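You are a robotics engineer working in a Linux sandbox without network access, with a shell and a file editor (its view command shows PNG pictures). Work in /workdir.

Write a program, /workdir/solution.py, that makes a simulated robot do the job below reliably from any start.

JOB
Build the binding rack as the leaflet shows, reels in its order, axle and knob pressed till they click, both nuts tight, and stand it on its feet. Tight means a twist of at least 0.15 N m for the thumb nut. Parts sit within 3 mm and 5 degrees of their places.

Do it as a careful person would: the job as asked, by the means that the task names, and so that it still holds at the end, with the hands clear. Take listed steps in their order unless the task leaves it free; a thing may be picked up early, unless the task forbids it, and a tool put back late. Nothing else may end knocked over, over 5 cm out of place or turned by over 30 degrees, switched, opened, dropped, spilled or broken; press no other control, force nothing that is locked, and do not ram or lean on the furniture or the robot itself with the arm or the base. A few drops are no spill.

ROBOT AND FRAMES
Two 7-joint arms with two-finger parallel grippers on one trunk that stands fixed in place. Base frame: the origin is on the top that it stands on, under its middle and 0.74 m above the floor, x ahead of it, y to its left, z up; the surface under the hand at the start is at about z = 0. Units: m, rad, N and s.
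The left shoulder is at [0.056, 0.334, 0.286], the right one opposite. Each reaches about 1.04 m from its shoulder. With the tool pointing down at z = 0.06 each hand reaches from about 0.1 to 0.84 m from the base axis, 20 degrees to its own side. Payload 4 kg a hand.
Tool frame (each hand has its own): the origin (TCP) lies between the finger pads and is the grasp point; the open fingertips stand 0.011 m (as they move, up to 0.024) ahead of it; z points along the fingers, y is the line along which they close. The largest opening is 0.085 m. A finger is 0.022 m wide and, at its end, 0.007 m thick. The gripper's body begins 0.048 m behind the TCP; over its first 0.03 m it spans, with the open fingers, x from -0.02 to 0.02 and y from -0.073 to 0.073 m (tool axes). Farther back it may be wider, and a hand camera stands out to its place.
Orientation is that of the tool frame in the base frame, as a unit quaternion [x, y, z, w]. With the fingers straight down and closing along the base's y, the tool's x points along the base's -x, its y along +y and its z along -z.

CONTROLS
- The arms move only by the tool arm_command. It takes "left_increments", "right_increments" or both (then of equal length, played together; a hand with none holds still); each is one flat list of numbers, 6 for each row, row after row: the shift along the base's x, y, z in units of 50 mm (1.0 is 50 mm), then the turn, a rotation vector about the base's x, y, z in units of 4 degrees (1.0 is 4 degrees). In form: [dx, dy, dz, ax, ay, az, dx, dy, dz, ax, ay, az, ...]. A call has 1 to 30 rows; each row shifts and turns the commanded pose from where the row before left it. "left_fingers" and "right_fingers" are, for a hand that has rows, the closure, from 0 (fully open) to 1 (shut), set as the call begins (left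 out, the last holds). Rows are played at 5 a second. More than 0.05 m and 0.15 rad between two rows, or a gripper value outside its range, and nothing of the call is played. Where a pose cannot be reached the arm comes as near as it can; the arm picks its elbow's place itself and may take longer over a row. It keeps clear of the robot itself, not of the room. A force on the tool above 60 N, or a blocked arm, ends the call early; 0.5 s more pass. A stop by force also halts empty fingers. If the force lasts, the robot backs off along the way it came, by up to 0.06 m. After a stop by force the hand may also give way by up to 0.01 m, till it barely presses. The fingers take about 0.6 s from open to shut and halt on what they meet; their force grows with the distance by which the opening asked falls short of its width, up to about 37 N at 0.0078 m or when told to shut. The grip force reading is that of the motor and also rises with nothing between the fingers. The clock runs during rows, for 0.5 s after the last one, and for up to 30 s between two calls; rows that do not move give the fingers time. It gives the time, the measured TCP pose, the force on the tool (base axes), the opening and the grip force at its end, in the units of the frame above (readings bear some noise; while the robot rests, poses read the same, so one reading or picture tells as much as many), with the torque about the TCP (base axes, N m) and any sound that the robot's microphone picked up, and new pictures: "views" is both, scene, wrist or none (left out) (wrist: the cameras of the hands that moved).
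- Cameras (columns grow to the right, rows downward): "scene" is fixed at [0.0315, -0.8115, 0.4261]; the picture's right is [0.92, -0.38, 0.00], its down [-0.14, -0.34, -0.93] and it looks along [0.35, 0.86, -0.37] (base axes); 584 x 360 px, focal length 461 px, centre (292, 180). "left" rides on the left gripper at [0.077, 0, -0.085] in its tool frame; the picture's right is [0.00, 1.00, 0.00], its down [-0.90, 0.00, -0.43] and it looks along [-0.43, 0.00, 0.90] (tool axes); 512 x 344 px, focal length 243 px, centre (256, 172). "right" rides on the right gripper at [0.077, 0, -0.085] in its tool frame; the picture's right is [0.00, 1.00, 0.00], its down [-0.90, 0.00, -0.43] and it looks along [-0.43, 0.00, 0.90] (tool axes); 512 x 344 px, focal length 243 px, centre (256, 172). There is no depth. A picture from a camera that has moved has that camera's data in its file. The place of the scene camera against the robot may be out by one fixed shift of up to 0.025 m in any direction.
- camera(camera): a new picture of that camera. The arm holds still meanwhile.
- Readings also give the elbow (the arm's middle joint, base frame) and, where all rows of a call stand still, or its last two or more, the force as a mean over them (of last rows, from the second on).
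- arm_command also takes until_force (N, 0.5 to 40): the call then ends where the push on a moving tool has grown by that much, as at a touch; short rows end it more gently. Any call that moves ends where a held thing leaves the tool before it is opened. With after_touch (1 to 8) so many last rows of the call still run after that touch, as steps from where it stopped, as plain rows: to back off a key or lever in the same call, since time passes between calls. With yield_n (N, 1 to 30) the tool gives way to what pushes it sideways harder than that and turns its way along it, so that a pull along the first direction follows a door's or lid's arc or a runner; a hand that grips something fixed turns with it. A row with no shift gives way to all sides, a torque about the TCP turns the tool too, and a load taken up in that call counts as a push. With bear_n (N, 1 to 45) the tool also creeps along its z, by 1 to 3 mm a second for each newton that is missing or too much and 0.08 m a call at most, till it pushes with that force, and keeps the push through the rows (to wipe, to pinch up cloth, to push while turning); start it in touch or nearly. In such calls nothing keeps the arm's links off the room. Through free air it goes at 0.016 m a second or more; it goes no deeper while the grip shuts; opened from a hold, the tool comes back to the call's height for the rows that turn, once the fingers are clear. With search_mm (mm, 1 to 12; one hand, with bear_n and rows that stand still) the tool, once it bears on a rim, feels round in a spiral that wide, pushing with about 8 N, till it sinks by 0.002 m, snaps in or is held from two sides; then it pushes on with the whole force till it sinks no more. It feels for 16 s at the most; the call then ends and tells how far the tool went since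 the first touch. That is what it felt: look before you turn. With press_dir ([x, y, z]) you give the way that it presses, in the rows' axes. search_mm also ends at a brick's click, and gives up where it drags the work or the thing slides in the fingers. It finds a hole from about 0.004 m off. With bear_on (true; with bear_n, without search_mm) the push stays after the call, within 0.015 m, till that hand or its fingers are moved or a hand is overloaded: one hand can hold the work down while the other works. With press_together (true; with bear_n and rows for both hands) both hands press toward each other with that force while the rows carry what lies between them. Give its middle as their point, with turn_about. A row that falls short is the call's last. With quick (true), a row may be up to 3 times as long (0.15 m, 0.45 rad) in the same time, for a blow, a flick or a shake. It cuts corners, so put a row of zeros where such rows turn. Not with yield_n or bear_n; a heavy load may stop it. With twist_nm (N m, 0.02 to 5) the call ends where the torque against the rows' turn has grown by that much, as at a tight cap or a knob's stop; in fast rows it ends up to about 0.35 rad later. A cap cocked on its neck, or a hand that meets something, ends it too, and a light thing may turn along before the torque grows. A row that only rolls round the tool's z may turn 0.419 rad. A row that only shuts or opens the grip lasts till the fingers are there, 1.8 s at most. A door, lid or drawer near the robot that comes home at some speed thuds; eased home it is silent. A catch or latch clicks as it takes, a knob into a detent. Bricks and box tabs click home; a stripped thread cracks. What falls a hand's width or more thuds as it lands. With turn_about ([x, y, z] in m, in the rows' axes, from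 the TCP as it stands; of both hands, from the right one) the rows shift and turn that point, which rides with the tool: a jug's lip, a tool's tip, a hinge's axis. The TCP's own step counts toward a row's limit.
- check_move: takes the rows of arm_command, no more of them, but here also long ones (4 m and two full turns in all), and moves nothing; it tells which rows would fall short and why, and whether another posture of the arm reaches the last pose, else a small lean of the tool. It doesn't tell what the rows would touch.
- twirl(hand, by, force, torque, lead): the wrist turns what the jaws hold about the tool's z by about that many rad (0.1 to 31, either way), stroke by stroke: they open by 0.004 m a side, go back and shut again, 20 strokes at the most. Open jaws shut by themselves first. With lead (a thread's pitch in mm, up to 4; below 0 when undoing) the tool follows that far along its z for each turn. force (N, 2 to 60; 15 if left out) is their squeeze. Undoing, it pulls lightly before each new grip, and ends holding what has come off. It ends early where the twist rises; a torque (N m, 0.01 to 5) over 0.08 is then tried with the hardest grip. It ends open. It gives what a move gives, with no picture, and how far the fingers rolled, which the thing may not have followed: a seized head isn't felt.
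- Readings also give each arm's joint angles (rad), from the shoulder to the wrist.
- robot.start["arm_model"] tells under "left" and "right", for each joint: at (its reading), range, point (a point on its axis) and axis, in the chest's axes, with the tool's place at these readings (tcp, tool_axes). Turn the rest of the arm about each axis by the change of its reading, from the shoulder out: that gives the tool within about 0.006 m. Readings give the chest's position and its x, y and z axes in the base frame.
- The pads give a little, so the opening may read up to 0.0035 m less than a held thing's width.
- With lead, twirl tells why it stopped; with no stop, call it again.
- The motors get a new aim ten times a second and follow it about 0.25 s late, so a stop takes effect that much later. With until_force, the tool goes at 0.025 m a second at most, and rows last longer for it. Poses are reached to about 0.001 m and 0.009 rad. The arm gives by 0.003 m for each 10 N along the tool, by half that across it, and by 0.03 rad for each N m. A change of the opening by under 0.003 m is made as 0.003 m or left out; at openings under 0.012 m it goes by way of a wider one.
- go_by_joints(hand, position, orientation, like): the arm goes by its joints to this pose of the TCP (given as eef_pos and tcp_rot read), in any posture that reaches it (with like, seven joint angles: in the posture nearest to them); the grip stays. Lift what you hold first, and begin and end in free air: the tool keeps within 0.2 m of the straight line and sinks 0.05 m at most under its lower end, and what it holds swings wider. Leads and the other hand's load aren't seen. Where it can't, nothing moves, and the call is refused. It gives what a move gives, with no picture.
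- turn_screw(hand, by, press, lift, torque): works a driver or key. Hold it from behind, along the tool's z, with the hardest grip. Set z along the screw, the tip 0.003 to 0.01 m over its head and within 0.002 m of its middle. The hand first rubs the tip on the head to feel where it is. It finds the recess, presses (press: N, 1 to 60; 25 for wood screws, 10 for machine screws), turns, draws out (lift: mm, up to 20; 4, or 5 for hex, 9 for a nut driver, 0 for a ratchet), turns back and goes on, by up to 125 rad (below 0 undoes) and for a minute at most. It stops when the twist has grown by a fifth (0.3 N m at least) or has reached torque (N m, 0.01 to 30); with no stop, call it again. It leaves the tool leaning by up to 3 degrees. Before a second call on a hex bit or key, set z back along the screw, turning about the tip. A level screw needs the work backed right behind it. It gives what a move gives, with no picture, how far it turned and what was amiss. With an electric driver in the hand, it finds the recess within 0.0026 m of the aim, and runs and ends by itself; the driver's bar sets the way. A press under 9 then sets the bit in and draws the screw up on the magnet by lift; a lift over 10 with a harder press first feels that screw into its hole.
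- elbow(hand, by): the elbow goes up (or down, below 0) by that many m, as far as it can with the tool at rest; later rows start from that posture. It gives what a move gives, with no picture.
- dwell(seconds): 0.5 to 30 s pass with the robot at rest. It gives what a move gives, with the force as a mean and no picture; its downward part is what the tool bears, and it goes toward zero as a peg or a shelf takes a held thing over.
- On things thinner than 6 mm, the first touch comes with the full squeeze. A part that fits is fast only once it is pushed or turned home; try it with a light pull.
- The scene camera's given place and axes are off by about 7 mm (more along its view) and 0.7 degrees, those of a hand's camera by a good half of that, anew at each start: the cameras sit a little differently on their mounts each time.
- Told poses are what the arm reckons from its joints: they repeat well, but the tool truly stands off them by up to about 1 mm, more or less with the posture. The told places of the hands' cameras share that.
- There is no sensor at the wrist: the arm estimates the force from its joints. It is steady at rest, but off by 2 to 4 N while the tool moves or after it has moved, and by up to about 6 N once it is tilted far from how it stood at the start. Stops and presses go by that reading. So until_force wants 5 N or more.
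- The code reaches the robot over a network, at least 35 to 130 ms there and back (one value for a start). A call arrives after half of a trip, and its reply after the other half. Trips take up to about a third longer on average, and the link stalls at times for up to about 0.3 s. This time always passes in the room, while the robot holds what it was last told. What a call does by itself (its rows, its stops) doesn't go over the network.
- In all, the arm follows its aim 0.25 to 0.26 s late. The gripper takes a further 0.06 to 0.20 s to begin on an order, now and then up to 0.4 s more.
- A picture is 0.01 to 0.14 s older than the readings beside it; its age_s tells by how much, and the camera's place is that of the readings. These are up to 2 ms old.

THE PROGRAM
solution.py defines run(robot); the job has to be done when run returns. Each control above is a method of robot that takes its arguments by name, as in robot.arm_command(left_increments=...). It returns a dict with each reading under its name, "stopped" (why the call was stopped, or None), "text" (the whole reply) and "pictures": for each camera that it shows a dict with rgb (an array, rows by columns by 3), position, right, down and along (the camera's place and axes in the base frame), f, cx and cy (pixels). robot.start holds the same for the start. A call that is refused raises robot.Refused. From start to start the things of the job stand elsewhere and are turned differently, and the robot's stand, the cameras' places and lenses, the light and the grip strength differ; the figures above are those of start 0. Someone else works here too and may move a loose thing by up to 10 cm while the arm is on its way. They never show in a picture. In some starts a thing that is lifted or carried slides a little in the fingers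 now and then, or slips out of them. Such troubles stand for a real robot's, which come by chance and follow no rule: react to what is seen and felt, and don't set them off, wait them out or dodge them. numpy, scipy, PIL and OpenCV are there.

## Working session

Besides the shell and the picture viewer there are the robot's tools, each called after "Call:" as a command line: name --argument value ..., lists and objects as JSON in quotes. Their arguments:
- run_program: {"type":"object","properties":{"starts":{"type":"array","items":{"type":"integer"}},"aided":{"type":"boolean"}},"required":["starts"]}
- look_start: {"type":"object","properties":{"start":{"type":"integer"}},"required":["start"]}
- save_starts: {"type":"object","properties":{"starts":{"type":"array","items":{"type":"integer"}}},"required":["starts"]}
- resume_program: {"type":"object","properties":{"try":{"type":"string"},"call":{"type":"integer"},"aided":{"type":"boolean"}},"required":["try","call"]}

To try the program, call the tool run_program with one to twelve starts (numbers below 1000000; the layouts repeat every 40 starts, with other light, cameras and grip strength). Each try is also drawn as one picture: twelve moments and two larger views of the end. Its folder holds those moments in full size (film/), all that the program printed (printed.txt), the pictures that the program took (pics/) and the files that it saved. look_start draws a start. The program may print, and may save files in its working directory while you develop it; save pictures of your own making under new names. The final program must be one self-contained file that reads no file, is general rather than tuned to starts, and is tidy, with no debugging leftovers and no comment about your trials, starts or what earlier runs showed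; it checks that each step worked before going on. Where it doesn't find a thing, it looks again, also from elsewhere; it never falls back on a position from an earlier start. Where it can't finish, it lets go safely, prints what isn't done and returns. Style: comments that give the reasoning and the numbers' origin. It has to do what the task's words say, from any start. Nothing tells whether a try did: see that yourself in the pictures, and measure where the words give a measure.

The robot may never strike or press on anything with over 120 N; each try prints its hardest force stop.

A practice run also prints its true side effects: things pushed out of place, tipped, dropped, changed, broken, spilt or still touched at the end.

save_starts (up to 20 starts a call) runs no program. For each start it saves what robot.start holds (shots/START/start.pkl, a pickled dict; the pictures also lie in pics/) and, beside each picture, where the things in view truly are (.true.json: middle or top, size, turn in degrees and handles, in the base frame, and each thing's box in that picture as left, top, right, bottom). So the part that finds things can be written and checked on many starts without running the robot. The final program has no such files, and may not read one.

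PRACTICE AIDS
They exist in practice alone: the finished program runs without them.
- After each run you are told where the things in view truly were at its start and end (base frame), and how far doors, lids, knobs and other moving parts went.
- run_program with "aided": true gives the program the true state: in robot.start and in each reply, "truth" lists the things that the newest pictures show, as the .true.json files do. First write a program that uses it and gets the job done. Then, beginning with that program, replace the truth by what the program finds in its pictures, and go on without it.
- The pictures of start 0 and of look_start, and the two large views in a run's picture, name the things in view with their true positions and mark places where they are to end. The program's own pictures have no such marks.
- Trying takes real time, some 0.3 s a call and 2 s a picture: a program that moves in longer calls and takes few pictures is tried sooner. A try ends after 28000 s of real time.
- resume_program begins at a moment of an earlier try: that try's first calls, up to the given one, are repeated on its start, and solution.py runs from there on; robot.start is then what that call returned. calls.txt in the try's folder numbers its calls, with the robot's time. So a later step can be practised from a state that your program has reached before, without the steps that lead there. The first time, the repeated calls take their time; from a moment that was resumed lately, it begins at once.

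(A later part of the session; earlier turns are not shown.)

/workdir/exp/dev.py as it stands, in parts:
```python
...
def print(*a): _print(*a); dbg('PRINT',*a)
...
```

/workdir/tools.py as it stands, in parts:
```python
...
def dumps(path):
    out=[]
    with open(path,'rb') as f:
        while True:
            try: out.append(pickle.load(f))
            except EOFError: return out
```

View /workdir/runs/025_start7/film.png

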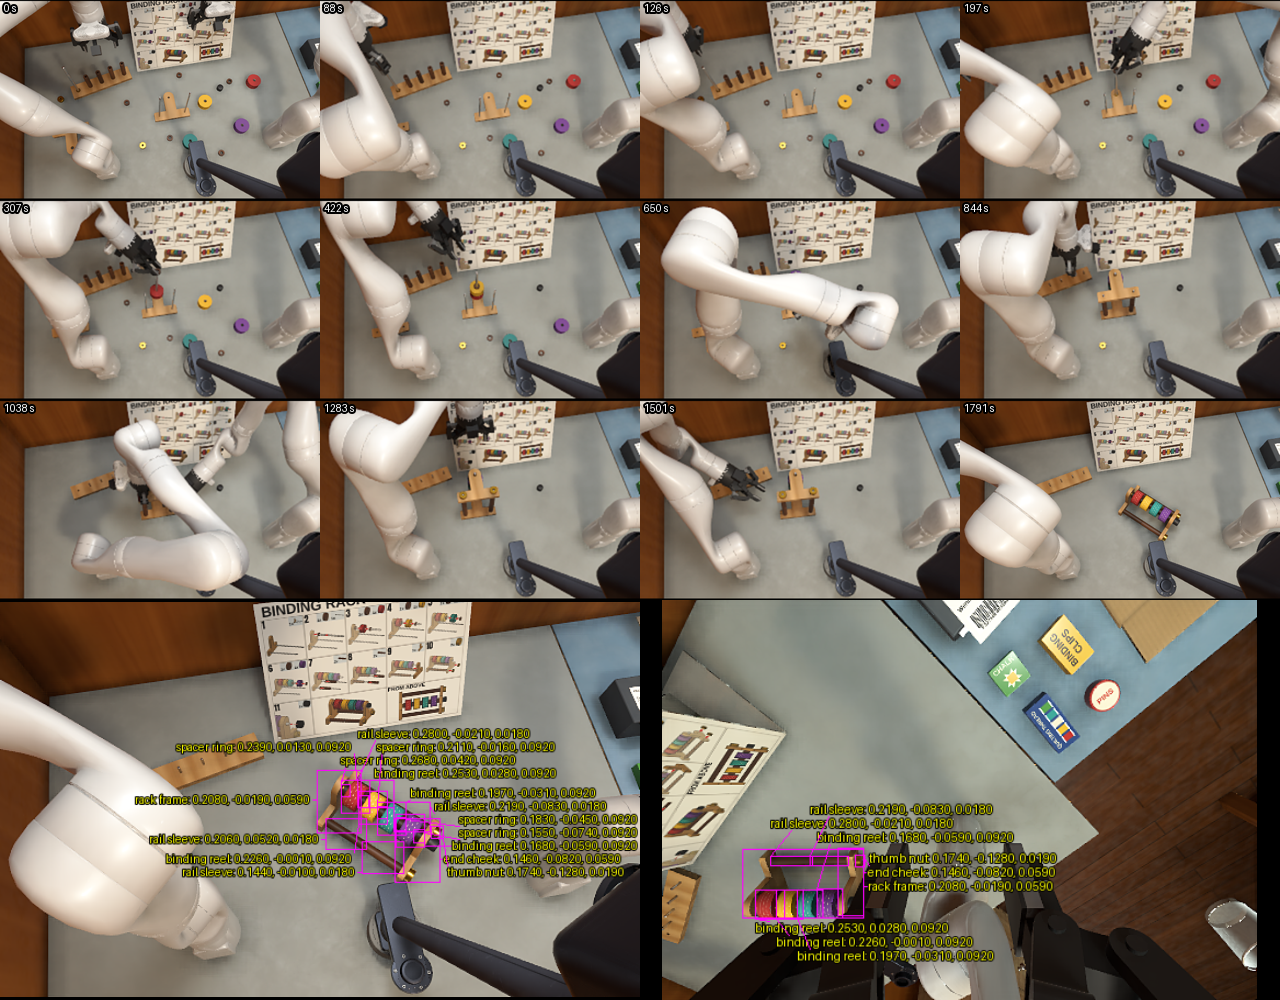

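```bash
cd /workdir && for s in 1 3 5 6 7 8 9 11 12 14; do echo "--- $s"; grep -E "stroke ->|PRINT.*nut|reach_round|screw_plans" runs/025_start$s/dev.txt | sed -e 's/    stroke -> //; s/ cpu.*//; s/turns //; s/False/-/; s/True/T/' | cut -c1-110 | tr '\n' ' ' | fold -w 220; echo; done
```

```text
--- 1
    screw_plans -> [(np.float64(1.14), 'right', 4.5), (np.float64(1.41), 'right', 4.5), (np.float64(2.25), 'ri     screw_plans -> [(np.float64(1.52), 'right', 4.5), (np.float64(1.78), 'right', 4.5), (np.float64(1.93), 'l
e     screw_plans -> [(np.float64(0.96), 'right', 4.5), (np.float64(1.43), 'right', 4.5), (np.float64(1.98), 'ri == reach_round right lean 55 [-0.0013  0.0073  0.1285] cost 0.33 route 3 frame [ 0.3436  0.0947 -0.    ] ya
w - - 0.71 - 1.43 - 2.15 - 2.86 - 3.58 - 4.30 - 5.01 - 5.73 T 5.99 T 6.08     screw_plans -> [(np.float64(1.34), 'right', 4.5), (np.float64(1.66), 'left', 4.5), (np.float64(3.47), 'lef == reach_round right lean 68 [-0.00
15  0.0083  0.1257] cost 0.35 route 3 frame [ 0.3405  0.099  -0.    ] yaw - - 0.72 - 1.43 T 1.80 - 2.25 - 2.69 - 3.14 - 3.58 - 4.03 T 4.23 - 4.36 T 4.70 T 4.76 == reach_round left lean 0 [ 0.     -0.035   0.2128] cost 0.
29 route 7 frame [ 0.3402  0.1021 -0.    ] yaw -17 == reach_round left lean -55 [-0.0013  0.0073  0.1285] cost 1.35 route 9 frame [0.3445 0.1244 0.    ] yaw -45 
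--- 3
    screw_plans -> [(np.float64(1.43), 'right', 4.5), (np.float64(1.65), 'left', 4.5), (np.float64(1.68), 'lef     screw_plans -> [(np.float64(1.26), 'right', 4.5), (np.float64(1.62), 'left', 4.5), (np.float64(1.65), 'le
f     screw_plans -> [(np.float64(1.47), 'right', 4.5), (np.float64(1.54), 'left', 4.5), (np.float64(1.56), 'lef == reach_round right lean 55 [ 0.0592 -0.0826  0.0832] cost 0.38 route 3 frame [ 0.3472  0.1945 -0.    ] ya
w - - 0.72 T 0.77 T 1.03 - 1.16 T 1.51 - 1.63 - 2.08 T 2.20 - 2.33 - 2.77 T 2.81 - 2.93 - 3.38 - 3.83 - 4.27 - 4.72 - 5.16 - 5.61 - 6.06 T 6.06 T 6.07     screw_plans -> [(np.float64(1.04), 'left', 4.5), (np.float64(1.08
), 'right', 4.5), (np.float64(1.17), 'lef == reach_round left lean 55 [0.0037 0.0065 0.1285] cost 0.09 route 3 frame [ 0.3477  0.1935 -0.    ] yaw -11 - 0.72 - 1.43 - 2.15 - 2.87 - 3.58 - 4.30 - 5.02 - 5.73 T 5.84 T 5.84
 == reach_round left lean 55 [0.0013 0.0073 0.0885] cost 0.60 route 9 frame [ 0.3499  0.1944 -0.    ] yaw -13 
--- 5
    screw_plans -> [(np.float64(1.14), 'right', 4.5), (np.float64(1.29), 'right', 4.5), (np.float64(1.4), 'lef     screw_plans -> [(np.float64(1.19), 'right', 4.5), (np.float64(1.31), 'left', 4.5), (np.float64(1.35), 'ri
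g     screw_plans -> [(np.float64(0.62), 'right', 4.5), (np.float64(0.68), 'right', 4.5), (np.float64(1.2), 'lef == reach_round right lean 55 [-0.0037  0.0065  0.1285] cost 0.22 route 3 frame [ 0.2967 -0.1136 -0.    ] ya
w - - 0.72 - 1.43 - 2.15 - 2.87 - 3.58 - 4.30 - 5.01 - 5.73 T 5.80 - 5.92 T 6.09 T 6.11     screw_plans -> [(np.float64(0.66), 'right', 4.5), (np.float64(0.74), 'right', 4.5), (np.float64(1.09), 'le == reach_round right 
lean 55 [-0.0057  0.0048  0.1285] cost 0.10 route 3 frame [ 0.2899 -0.1003  0.    ] yaw 1 - 0.72 - 1.43 - 2.15 - 2.87 - 3.58 - 4.30 - 5.02 - 5.74 T 5.83 T 5.90 == reach_round right lean 0 [ 0.     -0.035   0.2128] cost 0
.23 route 7 frame [ 0.2873 -0.0998  0.    ] yaw 16 == reach_round right lean -68 [-0.0042  0.0073  0.0857] cost 1.43 route 9 frame [ 0.2417 -0.1323  0.    ] yaw  
--- 6
    screw_plans -> [(np.float64(1.88), 'right', 4.5), (np.float64(2.59), 'right', 4.5), (np.float64(6.02), 'le     screw_plans -> [(np.float64(2.19), 'right', 4.5), (np.float64(2.61), 'left', 4.5), (np.float64(2.8), 'rig
h == reach_round left lean 38 [ 0.0562 -0.0813  0.1263] cost 0.21 route 7 frame [ 0.1931  0.3641 -0.    ] yaw 3     screw_plans -> [(np.float64(1.69), 'right', 4.5), (np.float64(2.46), 'right', 4.5), (np.float64(5.97), '
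le     screw_plans -> [(np.float64(2.03), 'right', 4.5), (np.float64(2.26), 'left', 4.5), (np.float64(2.69), 'rig     screw_plans -> [(np.float64(1.5), 'right', 4.5), (np.float64(2.37), 'right', 4.5), (np.float64(6.25), 
'lef == reach_round right lean 55 [ 0.0558 -0.0845  0.0832] cost 1.03 route 3 frame [ 0.2789  0.3328 -0.    ] yaw - - 0.72 T 1.28 - 1.72 - 2.17 T 2.37 - 2.50 - 2.94 - 3.39 - 3.83 - 4.28 - 4.72 - 5.17 - 5.62 - 6.06 T 6.07
 T 6.08     screw_plans -> [(np.float64(1.88), 'right', 4.5), (np.float64(1.93), 'left', 4.5), (np.float64(2.46), 'rig == reach_round right lean 55 [-0.0482 -0.0845  0.0832] cost 1.14 route 3 frame [0.2823 0.3308 0.    ]
 yaw -4 - 0.72 - 1.43 - 2.15 - 2.87 - 3.58 T 4.05 - 4.50 - 4.94 - 5.39 - 5.83 T 6.05 T 6.10 == reach_round left lean 55 [0.0037 0.0065 0.0885] cost 1.21 route 9 frame [0.2855 0.3326 0.    ] yaw -5 
--- 7
    screw_plans -> [(np.float64(1.46), 'right', 4.5), (np.float64(1.47), 'right', 4.5), (np.float64(1.76), 'le     screw_plans -> [(np.float64(1.31), 'right', 4.5), (np.float64(1.35), 'left', 4.5), (np.float64(1.35), 'le
f == reach_round left lean 20 [ 0.     -0.0061  0.0272] cost 0.35 route 7 frame [ 0.2904  0.053  -0.    ] yaw -9     screw_plans -> [(np.float64(1.05), 'right', 4.5), (np.float64(1.08), 'right', 4.5), (np.float64(1.28), 
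'le     screw_plans -> [(np.float64(0.86), 'left', 4.5), (np.float64(0.88), 'right', 4.5), (np.float64(0.91), 'lef     screw_plans -> [(np.float64(1.35), 'right', 4.5), (np.float64(1.39), 'right', 4.5), (np.float64(1.6),
 'lef == reach_round right lean 55 [ 0.0617 -0.0684  0.0832] cost 0.31 route 3 frame [ 0.3089  0.105  -0.    ] yaw - - 0.72 T 0.99 - 1.43 - 1.88 - 2.32 - 2.77 - 3.22 - 3.66 T 4.00 - 4.13 - 4.57 - 5.02 - 5.47 - 5.91 T 6.0
0 T 6.05     screw_plans -> [(np.float64(1.12), 'left', 4.5), (np.float64(1.17), 'left', 4.5), (np.float64(1.18), 'left == reach_round left lean 55 [-0.0057  0.0048  0.1285] cost 0.36 route 3 frame [0.3088 0.1051 0.    ]
 yaw -91     screw_plans -> [(np.float64(1.02), 'left', 4.5), (np.float64(1.06), 'left', 4.5), (np.float64(1.24), 'righ == reach_round left lean 55 [-0.0057  0.0048  0.0885] cost 0.26 route 3 frame [ 0.3093  0.1061 -0.  
  ] yaw -9     screw_plans -> [(np.float64(1.09), 'left', 4.5), (np.float64(1.09), 'left', 4.5), (np.float64(1.33), 'righ == reach_round left lean 55 [-0.0057  0.0048  0.0885] cost 0.33 route 3 frame [ 0.309   0.1058 -0.
    ] yaw -9     screw_plans -> [(np.float64(1.09), 'left', 4.5), (np.float64(1.1), 'left', 4.5), (np.float64(1.33), 'right == reach_round left lean 55 [-0.0057  0.0048  0.0885] cost 0.33 route 3 frame [ 0.3091  0.1059 -
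0.    ] yaw -9     screw_plans -> [(np.float64(1.1), 'left', 4.5), (np.float64(1.1), 'left', 4.5), (np.float64(1.33), 'right' == reach_round left lean 55 [-0.0057  0.0048  0.0885] cost 0.34 route 3 frame [ 0.3092  0.1058
 -0.    ] yaw -9     screw_plans -> [(np.float64(1.09), 'left', 4.5), (np.float64(1.1), 'left', 4.5), (np.float64(1.33), 'right == reach_round left lean 55 [-0.0617 -0.0684  0.0832] cost 0.33 route 3 frame [ 0.309   0.10
59 -0.    ] yaw -9 T 0.04 - 0.49 T 0.52 - 0.65 - 1.10 T 1.31 - 1.44 - 1.88 T 2.27 T 2.29 PRINT Mishap: the nut sticks before it is down     screw_plans -> [(np.float64(0.72), 'left', 4.5), (np.float64(0.76), 'left', 4.5)
, (np.float64(1.32), 'righ == reach_round left lean 55 [-0.0617 -0.0684  0.0832] cost 0.00 route 3 frame [ 0.3096  0.105  -0.    ] yaw -9 - 3.01 - 3.72 - 4.44 T 5.08 - 5.53 - 5.97 T 6.11 T 6.12 == reach_round left lean 0
 [ 0.     -0.035   0.2128] cost 0.07 route 7 frame [ 0.3069  0.1019 -0.    ] yaw -97 == reach_round left lean -55 [-0.0013  0.0073  0.1285] cost 1.64 route 9 frame [ 0.3439  0.1237 -0.    ] yaw - 
--- 8
    screw_plans -> [(np.float64(1.55), 'left', 4.5), (np.float64(1.55), 'left', 4.5), (np.float64(1.57), 'left     screw_plans -> [(np.float64(1.42), 'right', 4.5), (np.float64(1.72), 'left', 4.5), (np.float64(2.77), 'le
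f     screw_plans -> [(np.float64(1.09), 'left', 4.5), (np.float64(1.11), 'left', 4.5), (np.float64(1.14), 'left == reach_round left lean 55 [0.0057 0.0048 0.1285] cost 0.11 route 3 frame [ 0.2524  0.1913 -0.    ] yaw 24
 T 0.11 - 0.56 - 1.00 - 1.45 T 1.50 - 1.63 - 2.08 - 2.52 T 2.57 T 2.59 PRINT Mishap: the nut sticks before it is down     screw_plans -> [(np.float64(0.9), 'left', 4.5), (np.float64(0.97), 'left', 4.5), (np.float64(0.98)
, 'left' == reach_round left lean 55 [0.0057 0.0048 0.1285] cost 0.00 route 3 frame [ 0.2527  0.1914 -0.    ] yaw 25 - 3.30 - 4.02 - 4.74 - 5.45 T 5.49 - 5.62 T 5.65 - 5.78 T 6.03 T 6.05     screw_plans -> [(np.float64(1
.33), 'right', 4.5), (np.float64(1.49), 'left', 4.5), (np.float64(3.01), 'rig == reach_round right lean 55 [-0.052  -0.0852  0.0832] cost 0.39 route 3 frame [ 0.255   0.1915 -0.    ] yaw 2 - 0.72 - 1.43 - 2.15 - 2.87 - 3
.58 - 4.30 - 5.02 T 5.20 - 5.65 T 5.81 - 5.93 T 6.08 T 6.09 == reach_round left lean 68 [0.0042 0.0073 0.0857] cost 0.93 route 9 frame [ 0.2581  0.1953 -0.    ] yaw 21 
--- 9
    screw_plans -> [(np.float64(1.1), 'right', 4.5), (np.float64(1.13), 'right', 4.5), (np.float64(1.95), 'lef     screw_plans -> [(np.float64(1.45), 'left', 4.5), (np.float64(1.48), 'left', 4.5), (np.float64(1.49), 'lef
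t     screw_plans -> [(np.float64(0.95), 'right', 4.5), (np.float64(1.0), 'right', 4.5), (np.float64(1.34), 'rig == reach_round right lean 55 [ 0.063  -0.0721  0.0832] cost 0.30 route 3 frame [0.4602 0.1052 0.    ] yaw -
84 - 0.72 - 1.43 - 2.15 - 2.87 - 3.58 - 4.30 - 5.02 - 5.73 T 5.90 T 5.91     screw_plans -> [(np.float64(0.87), 'left', 4.5), (np.float64(0.96), 'left', 4.5), (np.float64(1.39), 'righ == reach_round left lean 55 [-0.007 
  0.0026  0.1285] cost 0.12 route 3 frame [0.4595 0.1066 0.    ] yaw -85 - 0.72 - 1.43 - 2.15 - 2.86 - 3.58 - 4.30 - 5.02 - 5.73 T 5.79 T 5.83 == reach_round left lean 0 [ 0.     -0.035   0.2128] cost 0.12 route 7 frame 
[0.4599 0.1067 0.    ] yaw -85 == reach_round left lean 68 [-0.0015  0.0083  0.0857] cost 0.71 route 9 frame [ 0.3848  0.0728 -0.    ] yaw -4 
--- 11
    screw_plans -> [(np.float64(1.11), 'right', 4.5), (np.float64(1.12), 'right', 4.5), (np.float64(1.2), 'lef     screw_plans -> [(np.float64(1.1), 'left', 4.5), (np.float64(1.32), 'left', 4.5), (np.float64(2.05), 'left
'     screw_plans -> [(np.float64(0.98), 'right', 4.5), (np.float64(0.99), 'right', 4.5), (np.float64(1.0), 'lef == reach_round right lean 55 [ 0.063  -0.0721  0.0832] cost 0.24 route 3 frame [ 0.3599 -0.0253 -0.    ] ya
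w - - 0.72 - 1.43 - 2.15 - 2.87 - 3.58 - 4.30 - 5.02 - 5.73 T 6.02 T 6.09     screw_plans -> [(np.float64(0.71), 'left', 4.5), (np.float64(0.82), 'left', 4.5), (np.float64(1.06), 'left == reach_round left lean 55 [-0.003
7  0.0065  0.1285] cost 0.12 route 3 frame [ 0.3593 -0.0276 -0.    ] yaw -6 - 0.72 T 0.85 - 1.29 - 1.74 T 2.07 - 2.20 - 2.64 T 2.84 - 2.97 T 3.04 - 3.16 - 3.61 T 3.68 - 3.81 - 4.25 - 4.70 - 5.15 - 5.59 T 5.70 T 5.77 == r
each_round right lean 0 [ 0.     -0.035   0.2128] cost 0.06 route 7 frame [ 0.3603 -0.0279 -0.    ] yaw -6 == reach_round left lean 68 [-0.0015  0.0083  0.0857] cost 1.18 route 9 frame [ 0.3424  0.0221 -0.    ] yaw -4 
--- 12
    screw_plans -> [(np.float64(1.78), 'right', 3.0), (np.float64(1.96), 'right', 3.0), (np.float64(2.22), 'le     screw_plans -> [(np.float64(1.45), 'right', 4.5), (np.float64(1.78), 'left', 4.5), (np.float64(1.81), 'le
f == reach_round left lean 38 [-0.0676 -0.074   0.0277] cost 0.32 route 4 frame [ 0.4278  0.1796 -0.    ] yaw -8     screw_plans -> [(np.float64(0.52), 'right', 4.5), (np.float64(0.58), 'right', 4.5), (np.float64(0.72), 
'ri == reach_round right lean 55 [0.0013 0.0073 0.1285] cost 0.26 route 3 frame [ 0.3804  0.0781 -0.    ] yaw -135 - 0.72 T 0.82 - 1.27 - 1.71 - 2.16 T 2.28 - 2.41 - 2.85 T 2.94 T 3.04 PRINT Mishap: the nut sticks before
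 it is down     screw_plans -> [(np.float64(0.74), 'right', 4.5), (np.float64(0.86), 'right', 4.5), (np.float64(0.99), 'ri == reach_round right lean 55 [0.0013 0.0073 0.1285] cost 0.01 route 3 frame [ 0.3801  0.078  -0. 
   ] yaw -134 - 3.75 - 4.47 T 4.63 T 4.64 - 4.77 T 4.82 - 4.95 T 5.35 T 5.37     screw_plans -> [(np.float64(0.8), 'right', 4.5), (np.float64(0.87), 'right', 4.5), (np.float64(1.09), 'rig == reach_round right lean 55 [0.
0013 0.0073 0.1285] cost 0.26 route 3 frame [ 0.3794  0.0765 -0.    ] yaw -136 - 0.72 T 1.12 - 1.56 T 1.67 - 1.80 T 1.84 - 1.97 T 2.00 - 2.13 T 2.19 - 2.32 T 2.40 T 2.44 PRINT Mishap: the nut sticks before it is down    
 screw_plans -> [(np.float64(0.81), 'right', 4.5), (np.float64(0.94), 'right', 4.5), (np.float64(1.17), 'ri == reach_round right lean 55 [0.0013 0.0073 0.1285] cost 0.01 route 3 frame [ 0.3791  0.0773 -0.    ] yaw -136 T
 2.51 - 2.96 - 3.40 - 3.85 - 4.29 - 4.74 T 4.96 T 5.08 == reach_round left lean 0 [ 0.     -0.035   0.2128] cost 0.28 route 7 frame [ 0.378   0.0762 -0.    ] yaw -13 == reach_round left lean 68 [-0.0015  0.0083  0.1257] 
cost 1.02 route 9 frame [ 0.3818  0.0736 -0.    ] yaw -4 
--- 14
    screw_plans -> [(np.float64(1.51), 'right', 4.5), (np.float64(1.68), 'right', 4.5), (np.float64(2.89), 'ri     screw_plans -> [(np.float64(2.01), 'left', 4.5), (np.float64(2.15), 'left', 4.5), (np.float64(2.24), 'rig
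h == reach_round left lean 0 [ 0.     -0.035   0.0248] cost 0.91 route 7 frame [ 0.3779  0.2638 -0.    ] yaw -5     screw_plans -> [(np.float64(1.41), 'right', 4.5), (np.float64(1.59), 'right', 4.5), (np.float64(2.07), '
ri     screw_plans -> [(np.float64(1.73), 'left', 4.5), (np.float64(1.93), 'left', 4.5), (np.float64(2.05), 'righ     screw_plans -> [(np.float64(1.37), 'right', 4.5), (np.float64(1.54), 'right', 4.5), (np.float64(2.14),
 'ri == reach_round right lean 55 [ 0.0617 -0.0684  0.0832] cost 0.78 route 3 frame [ 0.3968  0.2484 -0.    ] yaw - - 0.72 - 1.43 - 2.15 - 2.87 - 3.58 - 4.30 - 5.02 - 5.73 T 5.99 T 6.00     screw_plans -> [(np.float64(1.
57), 'left', 4.5), (np.float64(1.67), 'left', 4.5), (np.float64(1.9), 'right == reach_round left lean 55 [-0.007   0.0026  0.1285] cost 0.13 route 3 frame [ 0.3961  0.2477 -0.    ] yaw -9 - 0.72 - 1.43 - 2.15 - 2.87 - 3.
59 - 4.30 - 5.02 - 5.74 T 5.78 - 5.91 T 6.10 T 6.11 == reach_round left lean 20 [ 0.     -0.0311  0.2152] cost 0.16 route 7 frame [ 0.3954  0.2454 -0.    ] yaw -9 == reach_round left lean 68 [-0.0015  0.0083  0.0857] cos
t 0.63 route 9 frame [0.3829 0.1718 0.    ] yaw -45 
```

```bash
cd /workdir && n=$(grep -n "reach_round right lean 68" runs/025_start1/dev.txt | head -1 | cut -d: -f1); sed -n "$n,+125p" runs/025_start1/dev.txt | cut -c1-230 | sed -e 's/arm_c //'; tail -3 runs/025_start1/calls.txt | cut -c1-300
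```

```text
== reach_round right lean 68 [-0.0015  0.0083  0.1257] cost 0.35 route 3 frame [ 0.3405  0.099  -0.    ] yaw -177
    measure v632 frame True 468/0.77 468/0.77 468/0.77 moved [ 0.1  0.9 -0. ] turn [ 0.  -0.   0.1] est-true [-0.  -0.2  0.5] tilt 0 dyaw -0.0
  633 t1084 r2539 r 5  [0.3551 0.0383 0.1478] F [ 0.4 -1.1  0.7] w 0.0699  
  634 t1087 r2541 r 14 {'until_force': 10.0} [0.3425 0.0908 0.1266] F [ 0.9 -0.4  3.1] w 0.0699  
  635 t1088 r2542 r 3  [0.3434 0.0916 0.1255] F [ 1.5 -0.7  2. ] w 0.0699  
  637 t1090 r2544 r 2  [0.3422 0.0918 0.1264] F [ 1.8 -0.7  1.2] w 0.0699  
  639 t1098 r2551 go_by l   [0.2852 0.1704 0.2794] F [-0.6 -0.9  0.3] w 0.04 dq 0.19 
    measure v641 frame True 331/0.71 331/0.71 331/0.71 moved [ 0.  -0.2 -0. ] turn [-0. -0. -0.] est-true [-0.  -0.3  0.5] tilt 0 dyaw -0.1
  642 t1103 r2555 l 13 {'until_force': 10.0} [0.285  0.1704 0.2287] F [-1.4 -1.5  0.6] w 0.04  
  643 t1104 r2556 l 3  [0.2851 0.1704 0.229 ] F [-1.4 -1.4  0.5] w 0.04  
  645 t1106 r2564 l 1 {'left_fingers': 1.0} [0.2851 0.1704 0.229 ] F [-1.9 -0.9  1.1] w 0.0248  
  647 t1112 r2635 l 13 {'twist_nm': 0.25} [0.2847 0.1707 0.2282] F [-2.3 -1.5  1.1] w 0.0248  
  648 t1113 r2642 l 1 {'left_fingers': 0.53} [0.2846 0.1707 0.2281] F [-1.6 -0.8  0.7] w 0.0403  
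  649 t1119 r2645 l 13  [0.2846 0.1712 0.228 ] F [-1.  -0.1 -1.3] w 0.0403  
    stroke -> False turns 0.72 cpu 0
  650 t1120 r2647 l 3  [0.2852 0.1708 0.2286] F [-1.9 -0.5 -0.8] w 0.0403  
  652 t1122 r2648 l 2  [0.285  0.171  0.2293] F [-1.7 -1.6 -0.6] w 0.0403  
  654 t1124 r2654 l 1 {'left_fingers': 1.0} [0.285  0.171  0.2294] F [-2.2 -0.5  0.9] w 0.0255  
  656 t1134 r2752 l 13 {'twist_nm': 0.25} [0.2843 0.1705 0.2288] F [-0.8  1.7 -0.2] w 0.0255  
  657 t1135 r2766 l 1 {'left_fingers': 0.53} [0.2843 0.1705 0.2281] F [-0.9 -0.7 -2.2] w 0.0403  
  658 t1140 r2809 l 13  [0.2844 0.1704 0.2285] F [-1.  -0.3 -1. ] w 0.0403  
    stroke -> False turns 1.43 cpu 0
  659 t1142 r2809 l 3  [0.2856 0.1714 0.2294] F [-1.2 -0.8 -1. ] w 0.0403  
  661 t1144 r2811 l 2  [0.2847 0.1707 0.2289] F [-0.5 -0.4 -0.9] w 0.0403  
  663 t1146 r2821 l 1 {'left_fingers': 1.0} [0.2846 0.171  0.2289] F [-1.3  0.   0.8] w 0.0244  
  665 t1150 r2871 l 13 {'twist_nm': 0.25} [0.285  0.1697 0.2286] F [-1.2 -0.9  0.7] w 0.0244  ['stopped in row 7 (left hand): the torque grew by the amount asked; the commanded pose is now the measured one']
  666 t1151 r2876 l 1 {'left_fingers': 0.53} [0.285  0.1696 0.2286] F [-1.7 -1.9  0.4] w 0.0403  
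  667 t1154 r2878 l 7  [0.2848 0.1693 0.2285] F [-2.  -1.8  0.3] w 0.0403  
    stroke -> True turns 1.80 cpu 0
  668 t1156 r2892 r 1 {'right_fingers': 1.0} [0.342  0.0918 0.1265] F [ 1.7 -0.4  2.2] w 0.0544  
  669 t1157 r2906 l 3  [0.2849 0.1705 0.2296] F [-2.4 -1.   0.2] w 0.0403  
  671 t1159 r2930 l 1 {'left_fingers': 1.0} [0.2846 0.1717 0.2295] F [-2.1  0.4  0. ] w 0.0241  
  673 t1169 r3071 l 29 {'twist_nm': 0.25} [0.2841 0.1721 0.229 ] F [-3.4  1.5  3.8] w 0.0241  
  674 t1171 r3088 l 1 {'left_fingers': 0.53} [0.2843 0.1723 0.2292] F [-0.3 -1.3  0.1] w 0.04  
  675 t1175 r3136 l 9  [0.2849 0.1712 0.2279] F [-1.  -1.1  0.3] w 0.04  
    stroke -> False turns 2.25 cpu 0
  676 t1176 r3151 l 3  [0.2851 0.1703 0.2297] F [-1.6  0.4  0.4] w 0.04  
  678 t1178 r3170 l 2  [0.285  0.1714 0.2284] F [-1.3 -0.5  0. ] w 0.04  
  680 t1180 r3193 l 2  [0.2847 0.1711 0.2298] F [-0.9 -1.7 -0.6] w 0.04  
  682 t1182 r3220 l 1 {'left_fingers': 1.0} [0.2843 0.1712 0.2298] F [-2.4 -2.4  0. ] w 0.0259  
  684 t1189 r3327 l 29 {'twist_nm': 0.25} [0.2846 0.1732 0.2291] F [-6.2  4.1  4.4] w 0.0259  
  685 t1191 r3344 l 1 {'left_fingers': 0.53} [0.2846 0.1735 0.229 ] F [-3.  -1.3  0.5] w 0.0396  
  686 t1195 r3390 l 8  [0.2852 0.1714 0.2278] F [-1.5 -0.8  1.4] w 0.0396  
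    stroke -> False turns 2.69 cpu 0
  687 t1196 r3404 l 3  [0.2845 0.1708 0.2294] F [-1.9  0.4 -1.8] w 0.0396  
  689 t1198 r3427 l 1 {'left_fingers': 1.0} [0.2846 0.1707 0.2303] F [-2.3  0.3 -1.3] w 0.0248  
  691 t1207 r3546 l 29 {'twist_nm': 0.25} [0.2834 0.1728 0.23  ] F [-3.5  3.3  7.2] w 0.0241  
  692 t1208 r3561 l 1 {'left_fingers': 0.53} [0.2831 0.1732 0.2299] F [-1.  -1.3  1.5] w 0.04  
  693 t1212 r3612 l 9  [0.2848 0.1704 0.2281] F [-1.8  0.1 -1.3] w 0.04  
    stroke -> False turns 3.14 cpu 0
  694 t1213 r3626 l 3  [0.2848 0.1711 0.2292] F [-2.4 -0.8 -2.1] w 0.04  
  696 t1215 r3651 l 1 {'left_fingers': 1.0} [0.2846 0.1713 0.2292] F [-3.9  0.  -0.4] w 0.0259  
  698 t1222 r3757 l 29 {'twist_nm': 0.25} [0.2842 0.1725 0.2287] F [-1.2  3.4  3.1] w 0.0259  
  699 t1224 r3774 l 1 {'left_fingers': 0.53} [0.2843 0.1729 0.2286] F [-0.3 -0.6  0. ] w 0.0396  
  700 t1228 r3826 l 8  [0.2846 0.1706 0.2279] F [-0.8 -0.6  0.3] w 0.0396  
    stroke -> False turns 3.58 cpu 0
  701 t1229 r3841 l 3  [0.2854 0.1715 0.2288] F [-1.3 -2.1  0. ] w 0.0396  
  703 t1231 r3862 l 2  [0.2851 0.1703 0.2299] F [-3.1 -1.7 -0.3] w 0.0396  
  705 t1233 r3882 l 2  [0.2848 0.1712 0.2292] F [-2.7 -0.3  0.3] w 0.0396  
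  707 t1234 r3905 l 1 {'left_fingers': 1.0} [0.2847 0.1712 0.2293] F [-2.8 -0.2  0.4] w 0.0248  
  709 t1242 r4015 l 29 {'twist_nm': 0.25} [0.2841 0.1736 0.2286] F [-1.4  3.   3.7] w 0.0241  
  710 t1244 r4031 l 1 {'left_fingers': 0.53} [0.2841 0.1738 0.2286] F [-0.8 -0.5 -0.6] w 0.04  
  711 t1247 r4080 l 9  [0.2848 0.1713 0.2276] F [-1.8  0.3  0. ] w 0.04  
    stroke -> False turns 4.03 cpu 0
  712 t1249 r4094 l 3  [0.2847 0.1705 0.2296] F [-1.6 -1.5 -0.7] w 0.04  
  714 t1250 r4115 l 1 {'left_fingers': 1.0} [0.2848 0.1705 0.2296] F [-0.7 -1.3 -0.8] w 0.0259  
  716 t1255 r4181 l 29 {'twist_nm': 0.25} [0.2836 0.1721 0.2293] F [-2.4 -0.5  0.2] w 0.0259  ['stopped in row 14 (left hand): the torque grew by the amount asked; the commanded pose is now the measured one']
  717 t1256 r4192 l 1 {'left_fingers': 0.53} [0.2836 0.1721 0.2293] F [-1.6 -0.4  0.2] w 0.0396  
  718 t1259 r4211 l 5  [0.2836 0.1723 0.2294] F [-0.7 -0.4 -0.3] w 0.0396  
    stroke -> True turns 4.23 cpu 0
  719 t1260 r4224 l 3  [0.2855 0.1706 0.2292] F [-1.1 -0.4 -0.4] w 0.0396  
  721 t1262 r4248 l 1 {'left_fingers': 1.0} [0.2854 0.1709 0.2295] F [-0.3 -0.9  0.2] w 0.0252  
  723 t1269 r4336 l 22 {'twist_nm': 0.25} [0.2845 0.1713 0.2293] F [-3.7  0.1  2.8] w 0.0241  
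  724 t1270 r4350 l 1 {'left_fingers': 0.53} [0.2857 0.1709 0.228 ] F [-2.5 -0.8 -0.8] w 0.0403  
  725 t1271 r4372 l 3  [0.2851 0.1706 0.2279] F [-0.8 -0.6 -0.4] w 0.0403  
    stroke -> False turns 4.36 cpu 0
  726 t1272 r4389 l 3  [0.2851 0.1712 0.2291] F [ 0.4 -0.6 -0.9] w 0.0403  
  728 t1275 r4416 l 1 {'left_fingers': 1.0} [0.2852 0.1711 0.2292] F [-0.1 -0.7  0.8] w 0.0241  
  730 t1282 r4509 l 29 {'twist_nm': 0.25} [0.2839 0.173  0.2288] F [-1.9 -1.8  0. ] w 0.0241  ['stopped in row 22 (left hand): the torque grew by the amount asked; the commanded pose is now the measured one']
  731 t1283 r4524 l 1 {'left_fingers': 0.53} [0.2839 0.173  0.2287] F [-1.2 -2.  -0.3] w 0.04  
  732 t1286 r4561 l 7  [0.2841 0.173  0.2286] F [-2.5  0.3  0.2] w 0.04  
    stroke -> True turns 4.70 cpu 0
  733 t1287 r4576 l 3  [0.2849 0.171  0.2295] F [-1.8 -1.8  0.1] w 0.04  
  735 t1289 r4602 l 1 {'left_fingers': 1.0} [0.285  0.1712 0.2296] F [-3.8  0.7 -0.1] w 0.0255  
  737 t1295 r4668 l 22 {'twist_nm': 0.25} [0.2848 0.1713 0.2296] F [-2.3 -0.2 -0.6] w 0.0255  ['stopped in row 12 (left hand): the torque grew by the amount asked; the commanded pose is now the measured one']
  738 t1296 r4680 l 1 {'left_fingers': 0.53} [0.2848 0.1713 0.2295] F [-2.2 -0.5 -1. ] w 0.0403  
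  739 t1297 r4694 l 3  [0.2847 0.1712 0.2294] F [-1.6 -0.5 -0.6] w 0.0403  
    stroke -> True turns 4.76 cpu 0
  740 t1299 r4715 l 7  [0.2849 0.1716 0.2798] F [-1.1  0.4 -1.2] w 0.0403  
  741 t1300 r4728 l 3  [0.285  0.1702 0.2786] F [-1.1 -0.7  1.1] w 0.0403  
  742 t1308 r4817 go_by l   [0.2363 0.5068 0.4502] F [0.3 0.3 0.7] w 0.0403 dq 0.07 
  743 t1309 r4824 r 1 {'right_fingers': 0.18} [0.3429 0.0904 0.1267] F [ 0.7 -1.4  2.2] w 0.0699  
  744 t1311 r4826 r 8  [ 0.3661 -0.008   0.1666] F [-0.8  0.9  1.7] w 0.0699  
## ckpt 744 step 17
  745 t1312 r4828 r 1 {'right_fingers': 0.53} [ 0.3659 -0.0078  0.1666] F [-0.8  0.8  1.6] w 0.04  
  746 t1315 r4830 go_by r   [ 0.2943 -0.0653  0.1157] F [-1.3  0.   0.3] w 0.04 dq 0.02 
  747 t1317 r4831 go_by r   [ 0.369  -0.1123  0.1596] F [-0.9  0.2 -0.4] w 0.04 dq 0.01 
== take knob [ 0.369  -0.1127  0.    ] right lean 0 side 0 cost 0.36
    measure v749 knob True 31/1.00 31/1.00 31/1.00 moved [-0.3 -0.1 -0. ] turn [-0.  0. -0.] 
  750 t1320 r4834 r 7  [ 0.3688 -0.1133  0.074 ] F [ 0.1 -0.1  0. ] w 0.04  
    measure v752 knob True 31/1.00 31/1.00 31/1.00 moved [-0.1  0.2 -0. ] turn [ 0. -0.  0.] 
  753 t1323 r4836 r 4  [ 0.3686 -0.1133  0.0409] F [-1.  -0.2  2.1] w 0.04  
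  754 t1324 r4837 r 5 {'until_force': 10.0} [ 0.3685 -0.1119  0.0296] F [ 0.2  0.2 -0.9] w 0.04  
  755 t1326 r4838 r 3  [ 0.3688 -0.113   0.0293] F [ 0.5  0.5 -0.6] w 0.04  
  757 t1328 r4839 r 1 {'right_fingers': 1.0} [ 0.3688 -0.1129  0.0294] F [ 0.5  0.5 -0.5] w 0.0255  
  758 t1329 r4842 r 6  [ 0.3685 -0.1123  0.0743] F [ 1.3  0.5 -0.4] w 0.0255  
  759 t1331 r4844 r 7  [ 0.3692 -0.1129  0.1589] F [-0.7  0.  -2.4] w 0.0255  
## ckpt 759 lower 17
  760 t1334 r4847 go_by r   [ 0.386  -0.0075  0.2672] F [-0.1 -0.1 -1.2] w 0.0255 dq 0.02 
  761 t1335 r4849 go_by r   [0.3406 0.1001 0.2818] F [ 0.1 -1.3  0.8] w 0.0255 dq 0.01 
    measure_hold v763 knob None 18/1.00 18/1.00 18/1.00 18/1.00 18/1.00 18/1.00 moved [ 0.  -0.3  0. ] turn [-0.1  0.   0. ] 
    measure v763 frame True 240/0.58 237/0.59 239/0.57 moved [-0.6  2.4  0. ] turn [-0.  -0.   0.2] est-true [-0.6  1.   0.5] tilt 0 dyaw 0.1
  764 t1338 r4853 r 4  [0.3405 0.1019 0.2559] F [-0.1  0.1 -0.2] w 0.0255  
  765 t1339 r4855 r 3  [0.3407 0.1022 0.2495] F [-0.7 -0.4  1.1] w 0.0255  
  767 t1342 r4869 r 8 {'until_force': 7.0} [0.3408 0.102  0.2336] F [-0.4  1.1  0.4] w 0.0255  ["stopped in row 6 (right hand): the force on the tool changed by as much as was asked; the commanded pose now lies on the row's 
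    lower -> knob off seat [ 0.3 -0.1  2.2] cpu 0
  768 t1343 r4878 r 2  [0.3408 0.102  0.2336] F [-0.7  0.6  3.2] w 0.0255  
  769 t1344 r4888 r 2  [0.3408 0.1021 0.2335] F [-1.3 -0.3  6.6] w 0.0255  
  770 t1345 r4900 r 2  [0.3408 0.1021 0.2335] F [-1.8 -1.1  9.7] w 0.0255  
  771 t1346 r4909 r 2  [0.3408 0.1021 0.2335] F [-2.2 -1.9 13. ] w 0.0255  
  772 t1347 r4919 r 2  [0.341  0.102  0.2334] F [-3.  -3.3 16.8] w 0.0255  
  773 t1348 r4929 r 2  [0.3409 0.102  0.2334] F [-2.4 -3.6 19.9] w 0.0255  
  774 t1349 r4940 r 2  [0.3411 0.1021 0.2333] F [-4.1 -5.  23.4] w 0.0255  
  775 t1350 r4950 r 2  [0.3408 0.1018 0.2323] F [-3.3 -5.6 25.9] w 0.0255  ['heard: snap']
  776 t1352 r4964 r 5  [0.3409 0.1018 0.2323] F [-0.5  0.6  1.3] w 0.0255  
  777 t1353 r4969 r 1 {'right_fingers': 0.54} [0.3409 0.1018 0.2323] F [-0.3  1.3  0.8] w 0.0396  
822 1447.5 s camera
823 1451.4 s go_by_joints
824 1455.0 s go_by_joints
```

```bash
cd /workdir && cat > tmp/nz.py <<'E'
from off import *
for d in sorted(glob.glob('/workdir/runs/025_*')):
    D=dumps(d+'/views.pkl'); out=[]
    for r in D[::-1]:
        tr=r['truth'] or []
        fr=[t for t in tr if t['name']=='rack frame']; n=[t for t in tr if t['name']=='thumb nut' and t['centre'][2]>0.19]
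        if len(n)==2 and fr and fr[0]['tilt']<1: print(d[-7:],r['n'],[(t['centre'][2],t['foot_top_z'],t['yaw']) for t in n],[t['foot_top_z'] for t in tr if t['name'] in('end cheek','axle knob')]); break
print(n[0])
E
./py tmp/nz.py
```

```text
_start8 870 [(0.209, [0.202, 0.215], 174.0), (0.209, [0.202, 0.215], 114.0)] [[0.188, 0.202]]Traceback (most recent call last):
  File "/workdir/tmp/nz.py", line 8, in <module>
    print(n[0])
          ~^^^
IndexError: list index out of range
```

```bash
cd /workdir && ls -lt exp | head -20; grep -l twirl runs/*/solution.py runs/*/calls.txt; for r in 018 019 020 021; do echo "--- $r"; grep -iE "twirl" -A1 runs/${r}_start2/dev.txt | cut -c1-420 | head -12; done
```

```text
total 64
-rw-r--r-- 1 agent agent 7630 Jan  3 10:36 dev.py
-rw-r--r-- 1 agent agent  246 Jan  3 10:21 x1.py
-rw-r--r-- 1 agent agent 1597 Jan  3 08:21 x.py
-rw-r--r-- 1 agent agent 1244 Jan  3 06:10 e22.py
-rw-r--r-- 1 agent agent  787 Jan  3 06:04 e21.py
-rw-r--r-- 1 agent agent  847 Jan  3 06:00 e20.py
-rw-r--r-- 1 agent agent 1176 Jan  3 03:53 e6.py
-rw-r--r-- 1 agent agent 2936 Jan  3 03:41 cal.py
-rw-r--r-- 1 agent agent 1115 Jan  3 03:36 e5.py
-rw-r--r-- 1 agent agent 2852 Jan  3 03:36 kin.py
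-rw-r--r-- 1 agent agent 1322 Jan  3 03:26 e4.py
-rw-r--r-- 1 agent agent 2304 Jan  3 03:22 e3.py
-rw-r--r-- 1 agent agent 2725 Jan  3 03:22 base.py
-rw-r--r-- 1 agent agent 1307 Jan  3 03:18 e2.py
-rw-r--r-- 1 agent agent  455 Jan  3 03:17 e1.py
runs/011_start0/solution.py
runs/012_start0/solution.py
runs/013_start0/solution.py
runs/014_start0/solution.py
runs/019_start2/solution.py
runs/020_start2/solution.py
runs/021_start2/solution.py
runs/019_start2/calls.txt
runs/020_start2/calls.txt
--- 018
--- 019
  627 t871 twirl l  {'by': 6.3, 'lead': 1.0, 'torque': 0.05} [0.3564 0.1343 0.2414] F [-1.  -0.2 -1.1] w 0.0372  ['fingers rolled: 6.301', 'strokes: 4']
t: 871.3
--
  630 t901 twirl l  {'by': 6.3, 'lead': 1.0, 'torque': 0.05} [0.3565 0.1356 0.2411] F [ 0.3  0.3 -0.8] w 0.0359  ['fingers rolled: 6.301', 'strokes: 3']
t: 901.2
--- 020
  624 t897 r649 twirl l  {'by': 20, 'lead': 1.0, 'torque': 0.25} [0.3571 0.1362 0.2394] F [ 1.2 -0.4  0.9] w 0.0372  ['fingers rolled: 15.184', 'strokes: 6']
[ 0.045  0.234 -0.634  1.876  0.15   1.068  2.672] [0.14, 0.12, 0.22]
--
  626 t956 r1094 twirl l  {'by': 20, 'lead': 1.0, 'torque': 0.25} [0.3589 0.1362 0.2415] F [1.5 0.2 0.2] w 0.0  ['fingers rolled: 10.647', 'strokes: 4', 'stopped: the grip shut on nothing']
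[-0.173  0.304 -0.946  1.866  0.284  1.096  0.611] [0.06, 0.2, 0.16]
--- 021
```

```bash
cd /workdir && tail -42 runs/020_start2/solution.py | cut -c1-200 | head -60; cat runs/020_start2/dev.txt | cut -c1-260 | head -70; cat exp/x.py
```

```text
class _P(_pk.Pickler):
    def persistent_id(s,o):
        if isinstance(o,(type,_ty.FunctionType)) and globals().get(o.__name__) is o and o.__module__==Pose.__module__: return o.__name__
class _U(_pk.Unpickler):
    def persistent_load(s,n): return globals()[n]
def ckpt(job,label='',**extra):
    d={k:v for k,v in job.__dict__.items() if k not in('robot',)}
    d['reading']={k:v for k,v in job.reading.items() if k not in('pictures','truth')}
    with open('ck_%d.pkl'%_N[0],'wb') as f: _P(f).dump((d,extra))
    dbg('## ckpt',_N[0],label)
def _ck(cls,name):
    if not hasattr(cls,name): return
    f=getattr(cls,name)
    def g(self,*a,**k):
        ckpt(self,name,a=a); return f(self,*a,**k)
    setattr(cls,name,g)
for _n in ('install','lower','tighten','stand_up','press_home'): _ck(Job,_n)
_STATE=None
def experiment(job,extra): job.build()
_run=run
def run(robot):
    _pk.dump({k:v for k,v in robot.start.items() if k!='pictures'},open('start.pkl','wb'))
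    try:
        if _STATE:
            d,extra=_U(_io.BytesIO(_zl.decompress(_b64.b64decode(_STATE[1])))).load(); _N[0]=_STATE[0]
            job=Job.__new__(Job); job.__dict__.update(d); job.robot=_Robot(robot)
            experiment(job,extra)
        else: _run(_Robot(robot))
    except Exception: dbg(_tb.format_exc(limit=-3)); print('EXC',_tb.format_exc().splitlines()[-1])
    finally: dbg('real %.0f s, cpu %.0f s'%(_tm.time()-_T0,_tm.process_time()))
_STATE=(623,b'eJztWgs4VFv7J7cuuupeR1NJKsn9NlgqNZVSStIpabAZGjPMjEo3SnUOTVLmdE/X70RHzsnplJhsJOlC5V66UchBlJKK/Pcdm8k43/m+5/v+z7cf9t7v/q13rfV733e9e601O0T5pzArBezYKtERqwkgtqcPz1uCCUIR398f8pSITxF3DB8eQ8DfwD
def tr(job,*names):
    job.robot.camera(camera='scene')
    dbg('TRUE',[(t['name'][-5:],t['centre'],t['yaw'],t['tilt'],t['foot_top_z']) for t in job.robot._truth if any(n in t['name'] for n in names)])
def experiment(job,extra):
    hand=extra['hand']; job.held[hand]=None
    for k in range(4):
        st=job.call('twirl',hand=hand,by=20,lead=1.0,torque=0.25)
        dbg(job.joints(hand), job.reading[hand+'_torque'])
        tr(job,'nut','frame')
        if 'why' in job.reading['text'] or st or 'twist' in job.reading['text']: break
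    job.look(hand)
  624 t897 r649 twirl l  {'by': 20, 'lead': 1.0, 'torque': 0.25} [0.3571 0.1362 0.2394] F [ 1.2 -0.4  0.9] w 0.0372  ['fingers rolled: 15.184', 'strokes: 6']
[ 0.045  0.234 -0.634  1.876  0.15   1.068  2.672] [0.14, 0.12, 0.22]
TRUE [('frame', [0.394, 0.081, 0.107], -94.0, 0, [0.0, 0.215]), ('b nut', [0.357, 0.136, 0.213], -128.0, 0, [0.206, 0.219]), ('b nut', [0.316, 0.248, 0.007], 114.0, 0, [0.0, 0.013])]
  626 t956 r1094 twirl l  {'by': 20, 'lead': 1.0, 'torque': 0.25} [0.3589 0.1362 0.2415] F [1.5 0.2 0.2] w 0.0  ['fingers rolled: 10.647', 'strokes: 4', 'stopped: the grip shut on nothing']
[-0.173  0.304 -0.946  1.866  0.284  1.096  0.611] [0.06, 0.2, 0.16]
TRUE [('frame', [0.397, 0.077, 0.107], -102.0, 0, [0.0, 0.215]), ('b nut', [0.368, 0.137, 0.211], -20.0, 0, [0.205, 0.218]), ('b nut', [0.316, 0.248, 0.007], 114.0, 0, [0.0, 0.013])]
real 1109 s, cpu 1 s
def tr(job,hand,*names):
    job.look(hand)
    dbg('TRUE',[(t['name'][-5:],t['centre'],t['yaw'],t['tilt']) for t in job.robot._truth if any(n in t['name'] for n in names) and t['centre'][2]>0.05])
def roll(job,hand,angle,step=0.4,**k):
    n=int(np.ceil(abs(angle)/step)); z=job.pose(hand).R[:,2]
    st=job.rows(hand,[[0,0,0,*(z*angle/n)]]*n+[[0]*6]*2,**k)
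    dbg('  roll',angle,job.joints(hand),'T',job.reading[hand+'_torque'],st)
    return st
def experiment(job,extra):
    hand=extra['hand']; nut=job.held[hand]; seat=extra['seat']
    dbg(job.feel_in(hand,(0.0013,0.0013,0),0.0008))
    job.move(hand,job.pose(hand).raised(-0.012),step=0.004,touch=TOUCH)
    tr(job,hand,'nut','frame')
    job.let_go(hand,job.frame,seat.raised(0.007))
    tr(job,hand,'nut','frame')
    p=job.pose(hand).p.copy()
    q7=job.joints(hand)[6]; roll(job,hand,0.4); s=np.sign(job.joints(hand)[6]-q7); dbg('sign',s)
    roll(job,hand,-(job.joints(hand)[6]*s+2.2))
    R=swing(job.pose(hand).R[:,2],-Z)@job.pose(hand).R
    z=0.209+0.003+finger_reach(0.026)
    for k in range(13):
        job.settle(hand,Pose([*p[:2],max(z,0.2265)],R))
        job.set_opening(hand,0)
        job.rows(hand,[[0,0,-0.0015,0,0,0]])
        st=roll(job,hand,4.5,twist_nm=0.25)
        tr(job,hand,'nut','frame')
        ckpt(job,'stroke',hand=hand)
        if st: break
        job.set_opening(hand,0.04)
        roll(job,hand,-4.5)
        z-=4.5/2/np.pi*0.001
        tr(job,hand,'nut','frame')
    dbg(job.reading[hand+'_torque'])
    job.set_opening(hand,0.04)
    tr(job,hand,'nut','frame'); dbg(job.reading[hand+'_torque'])
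```

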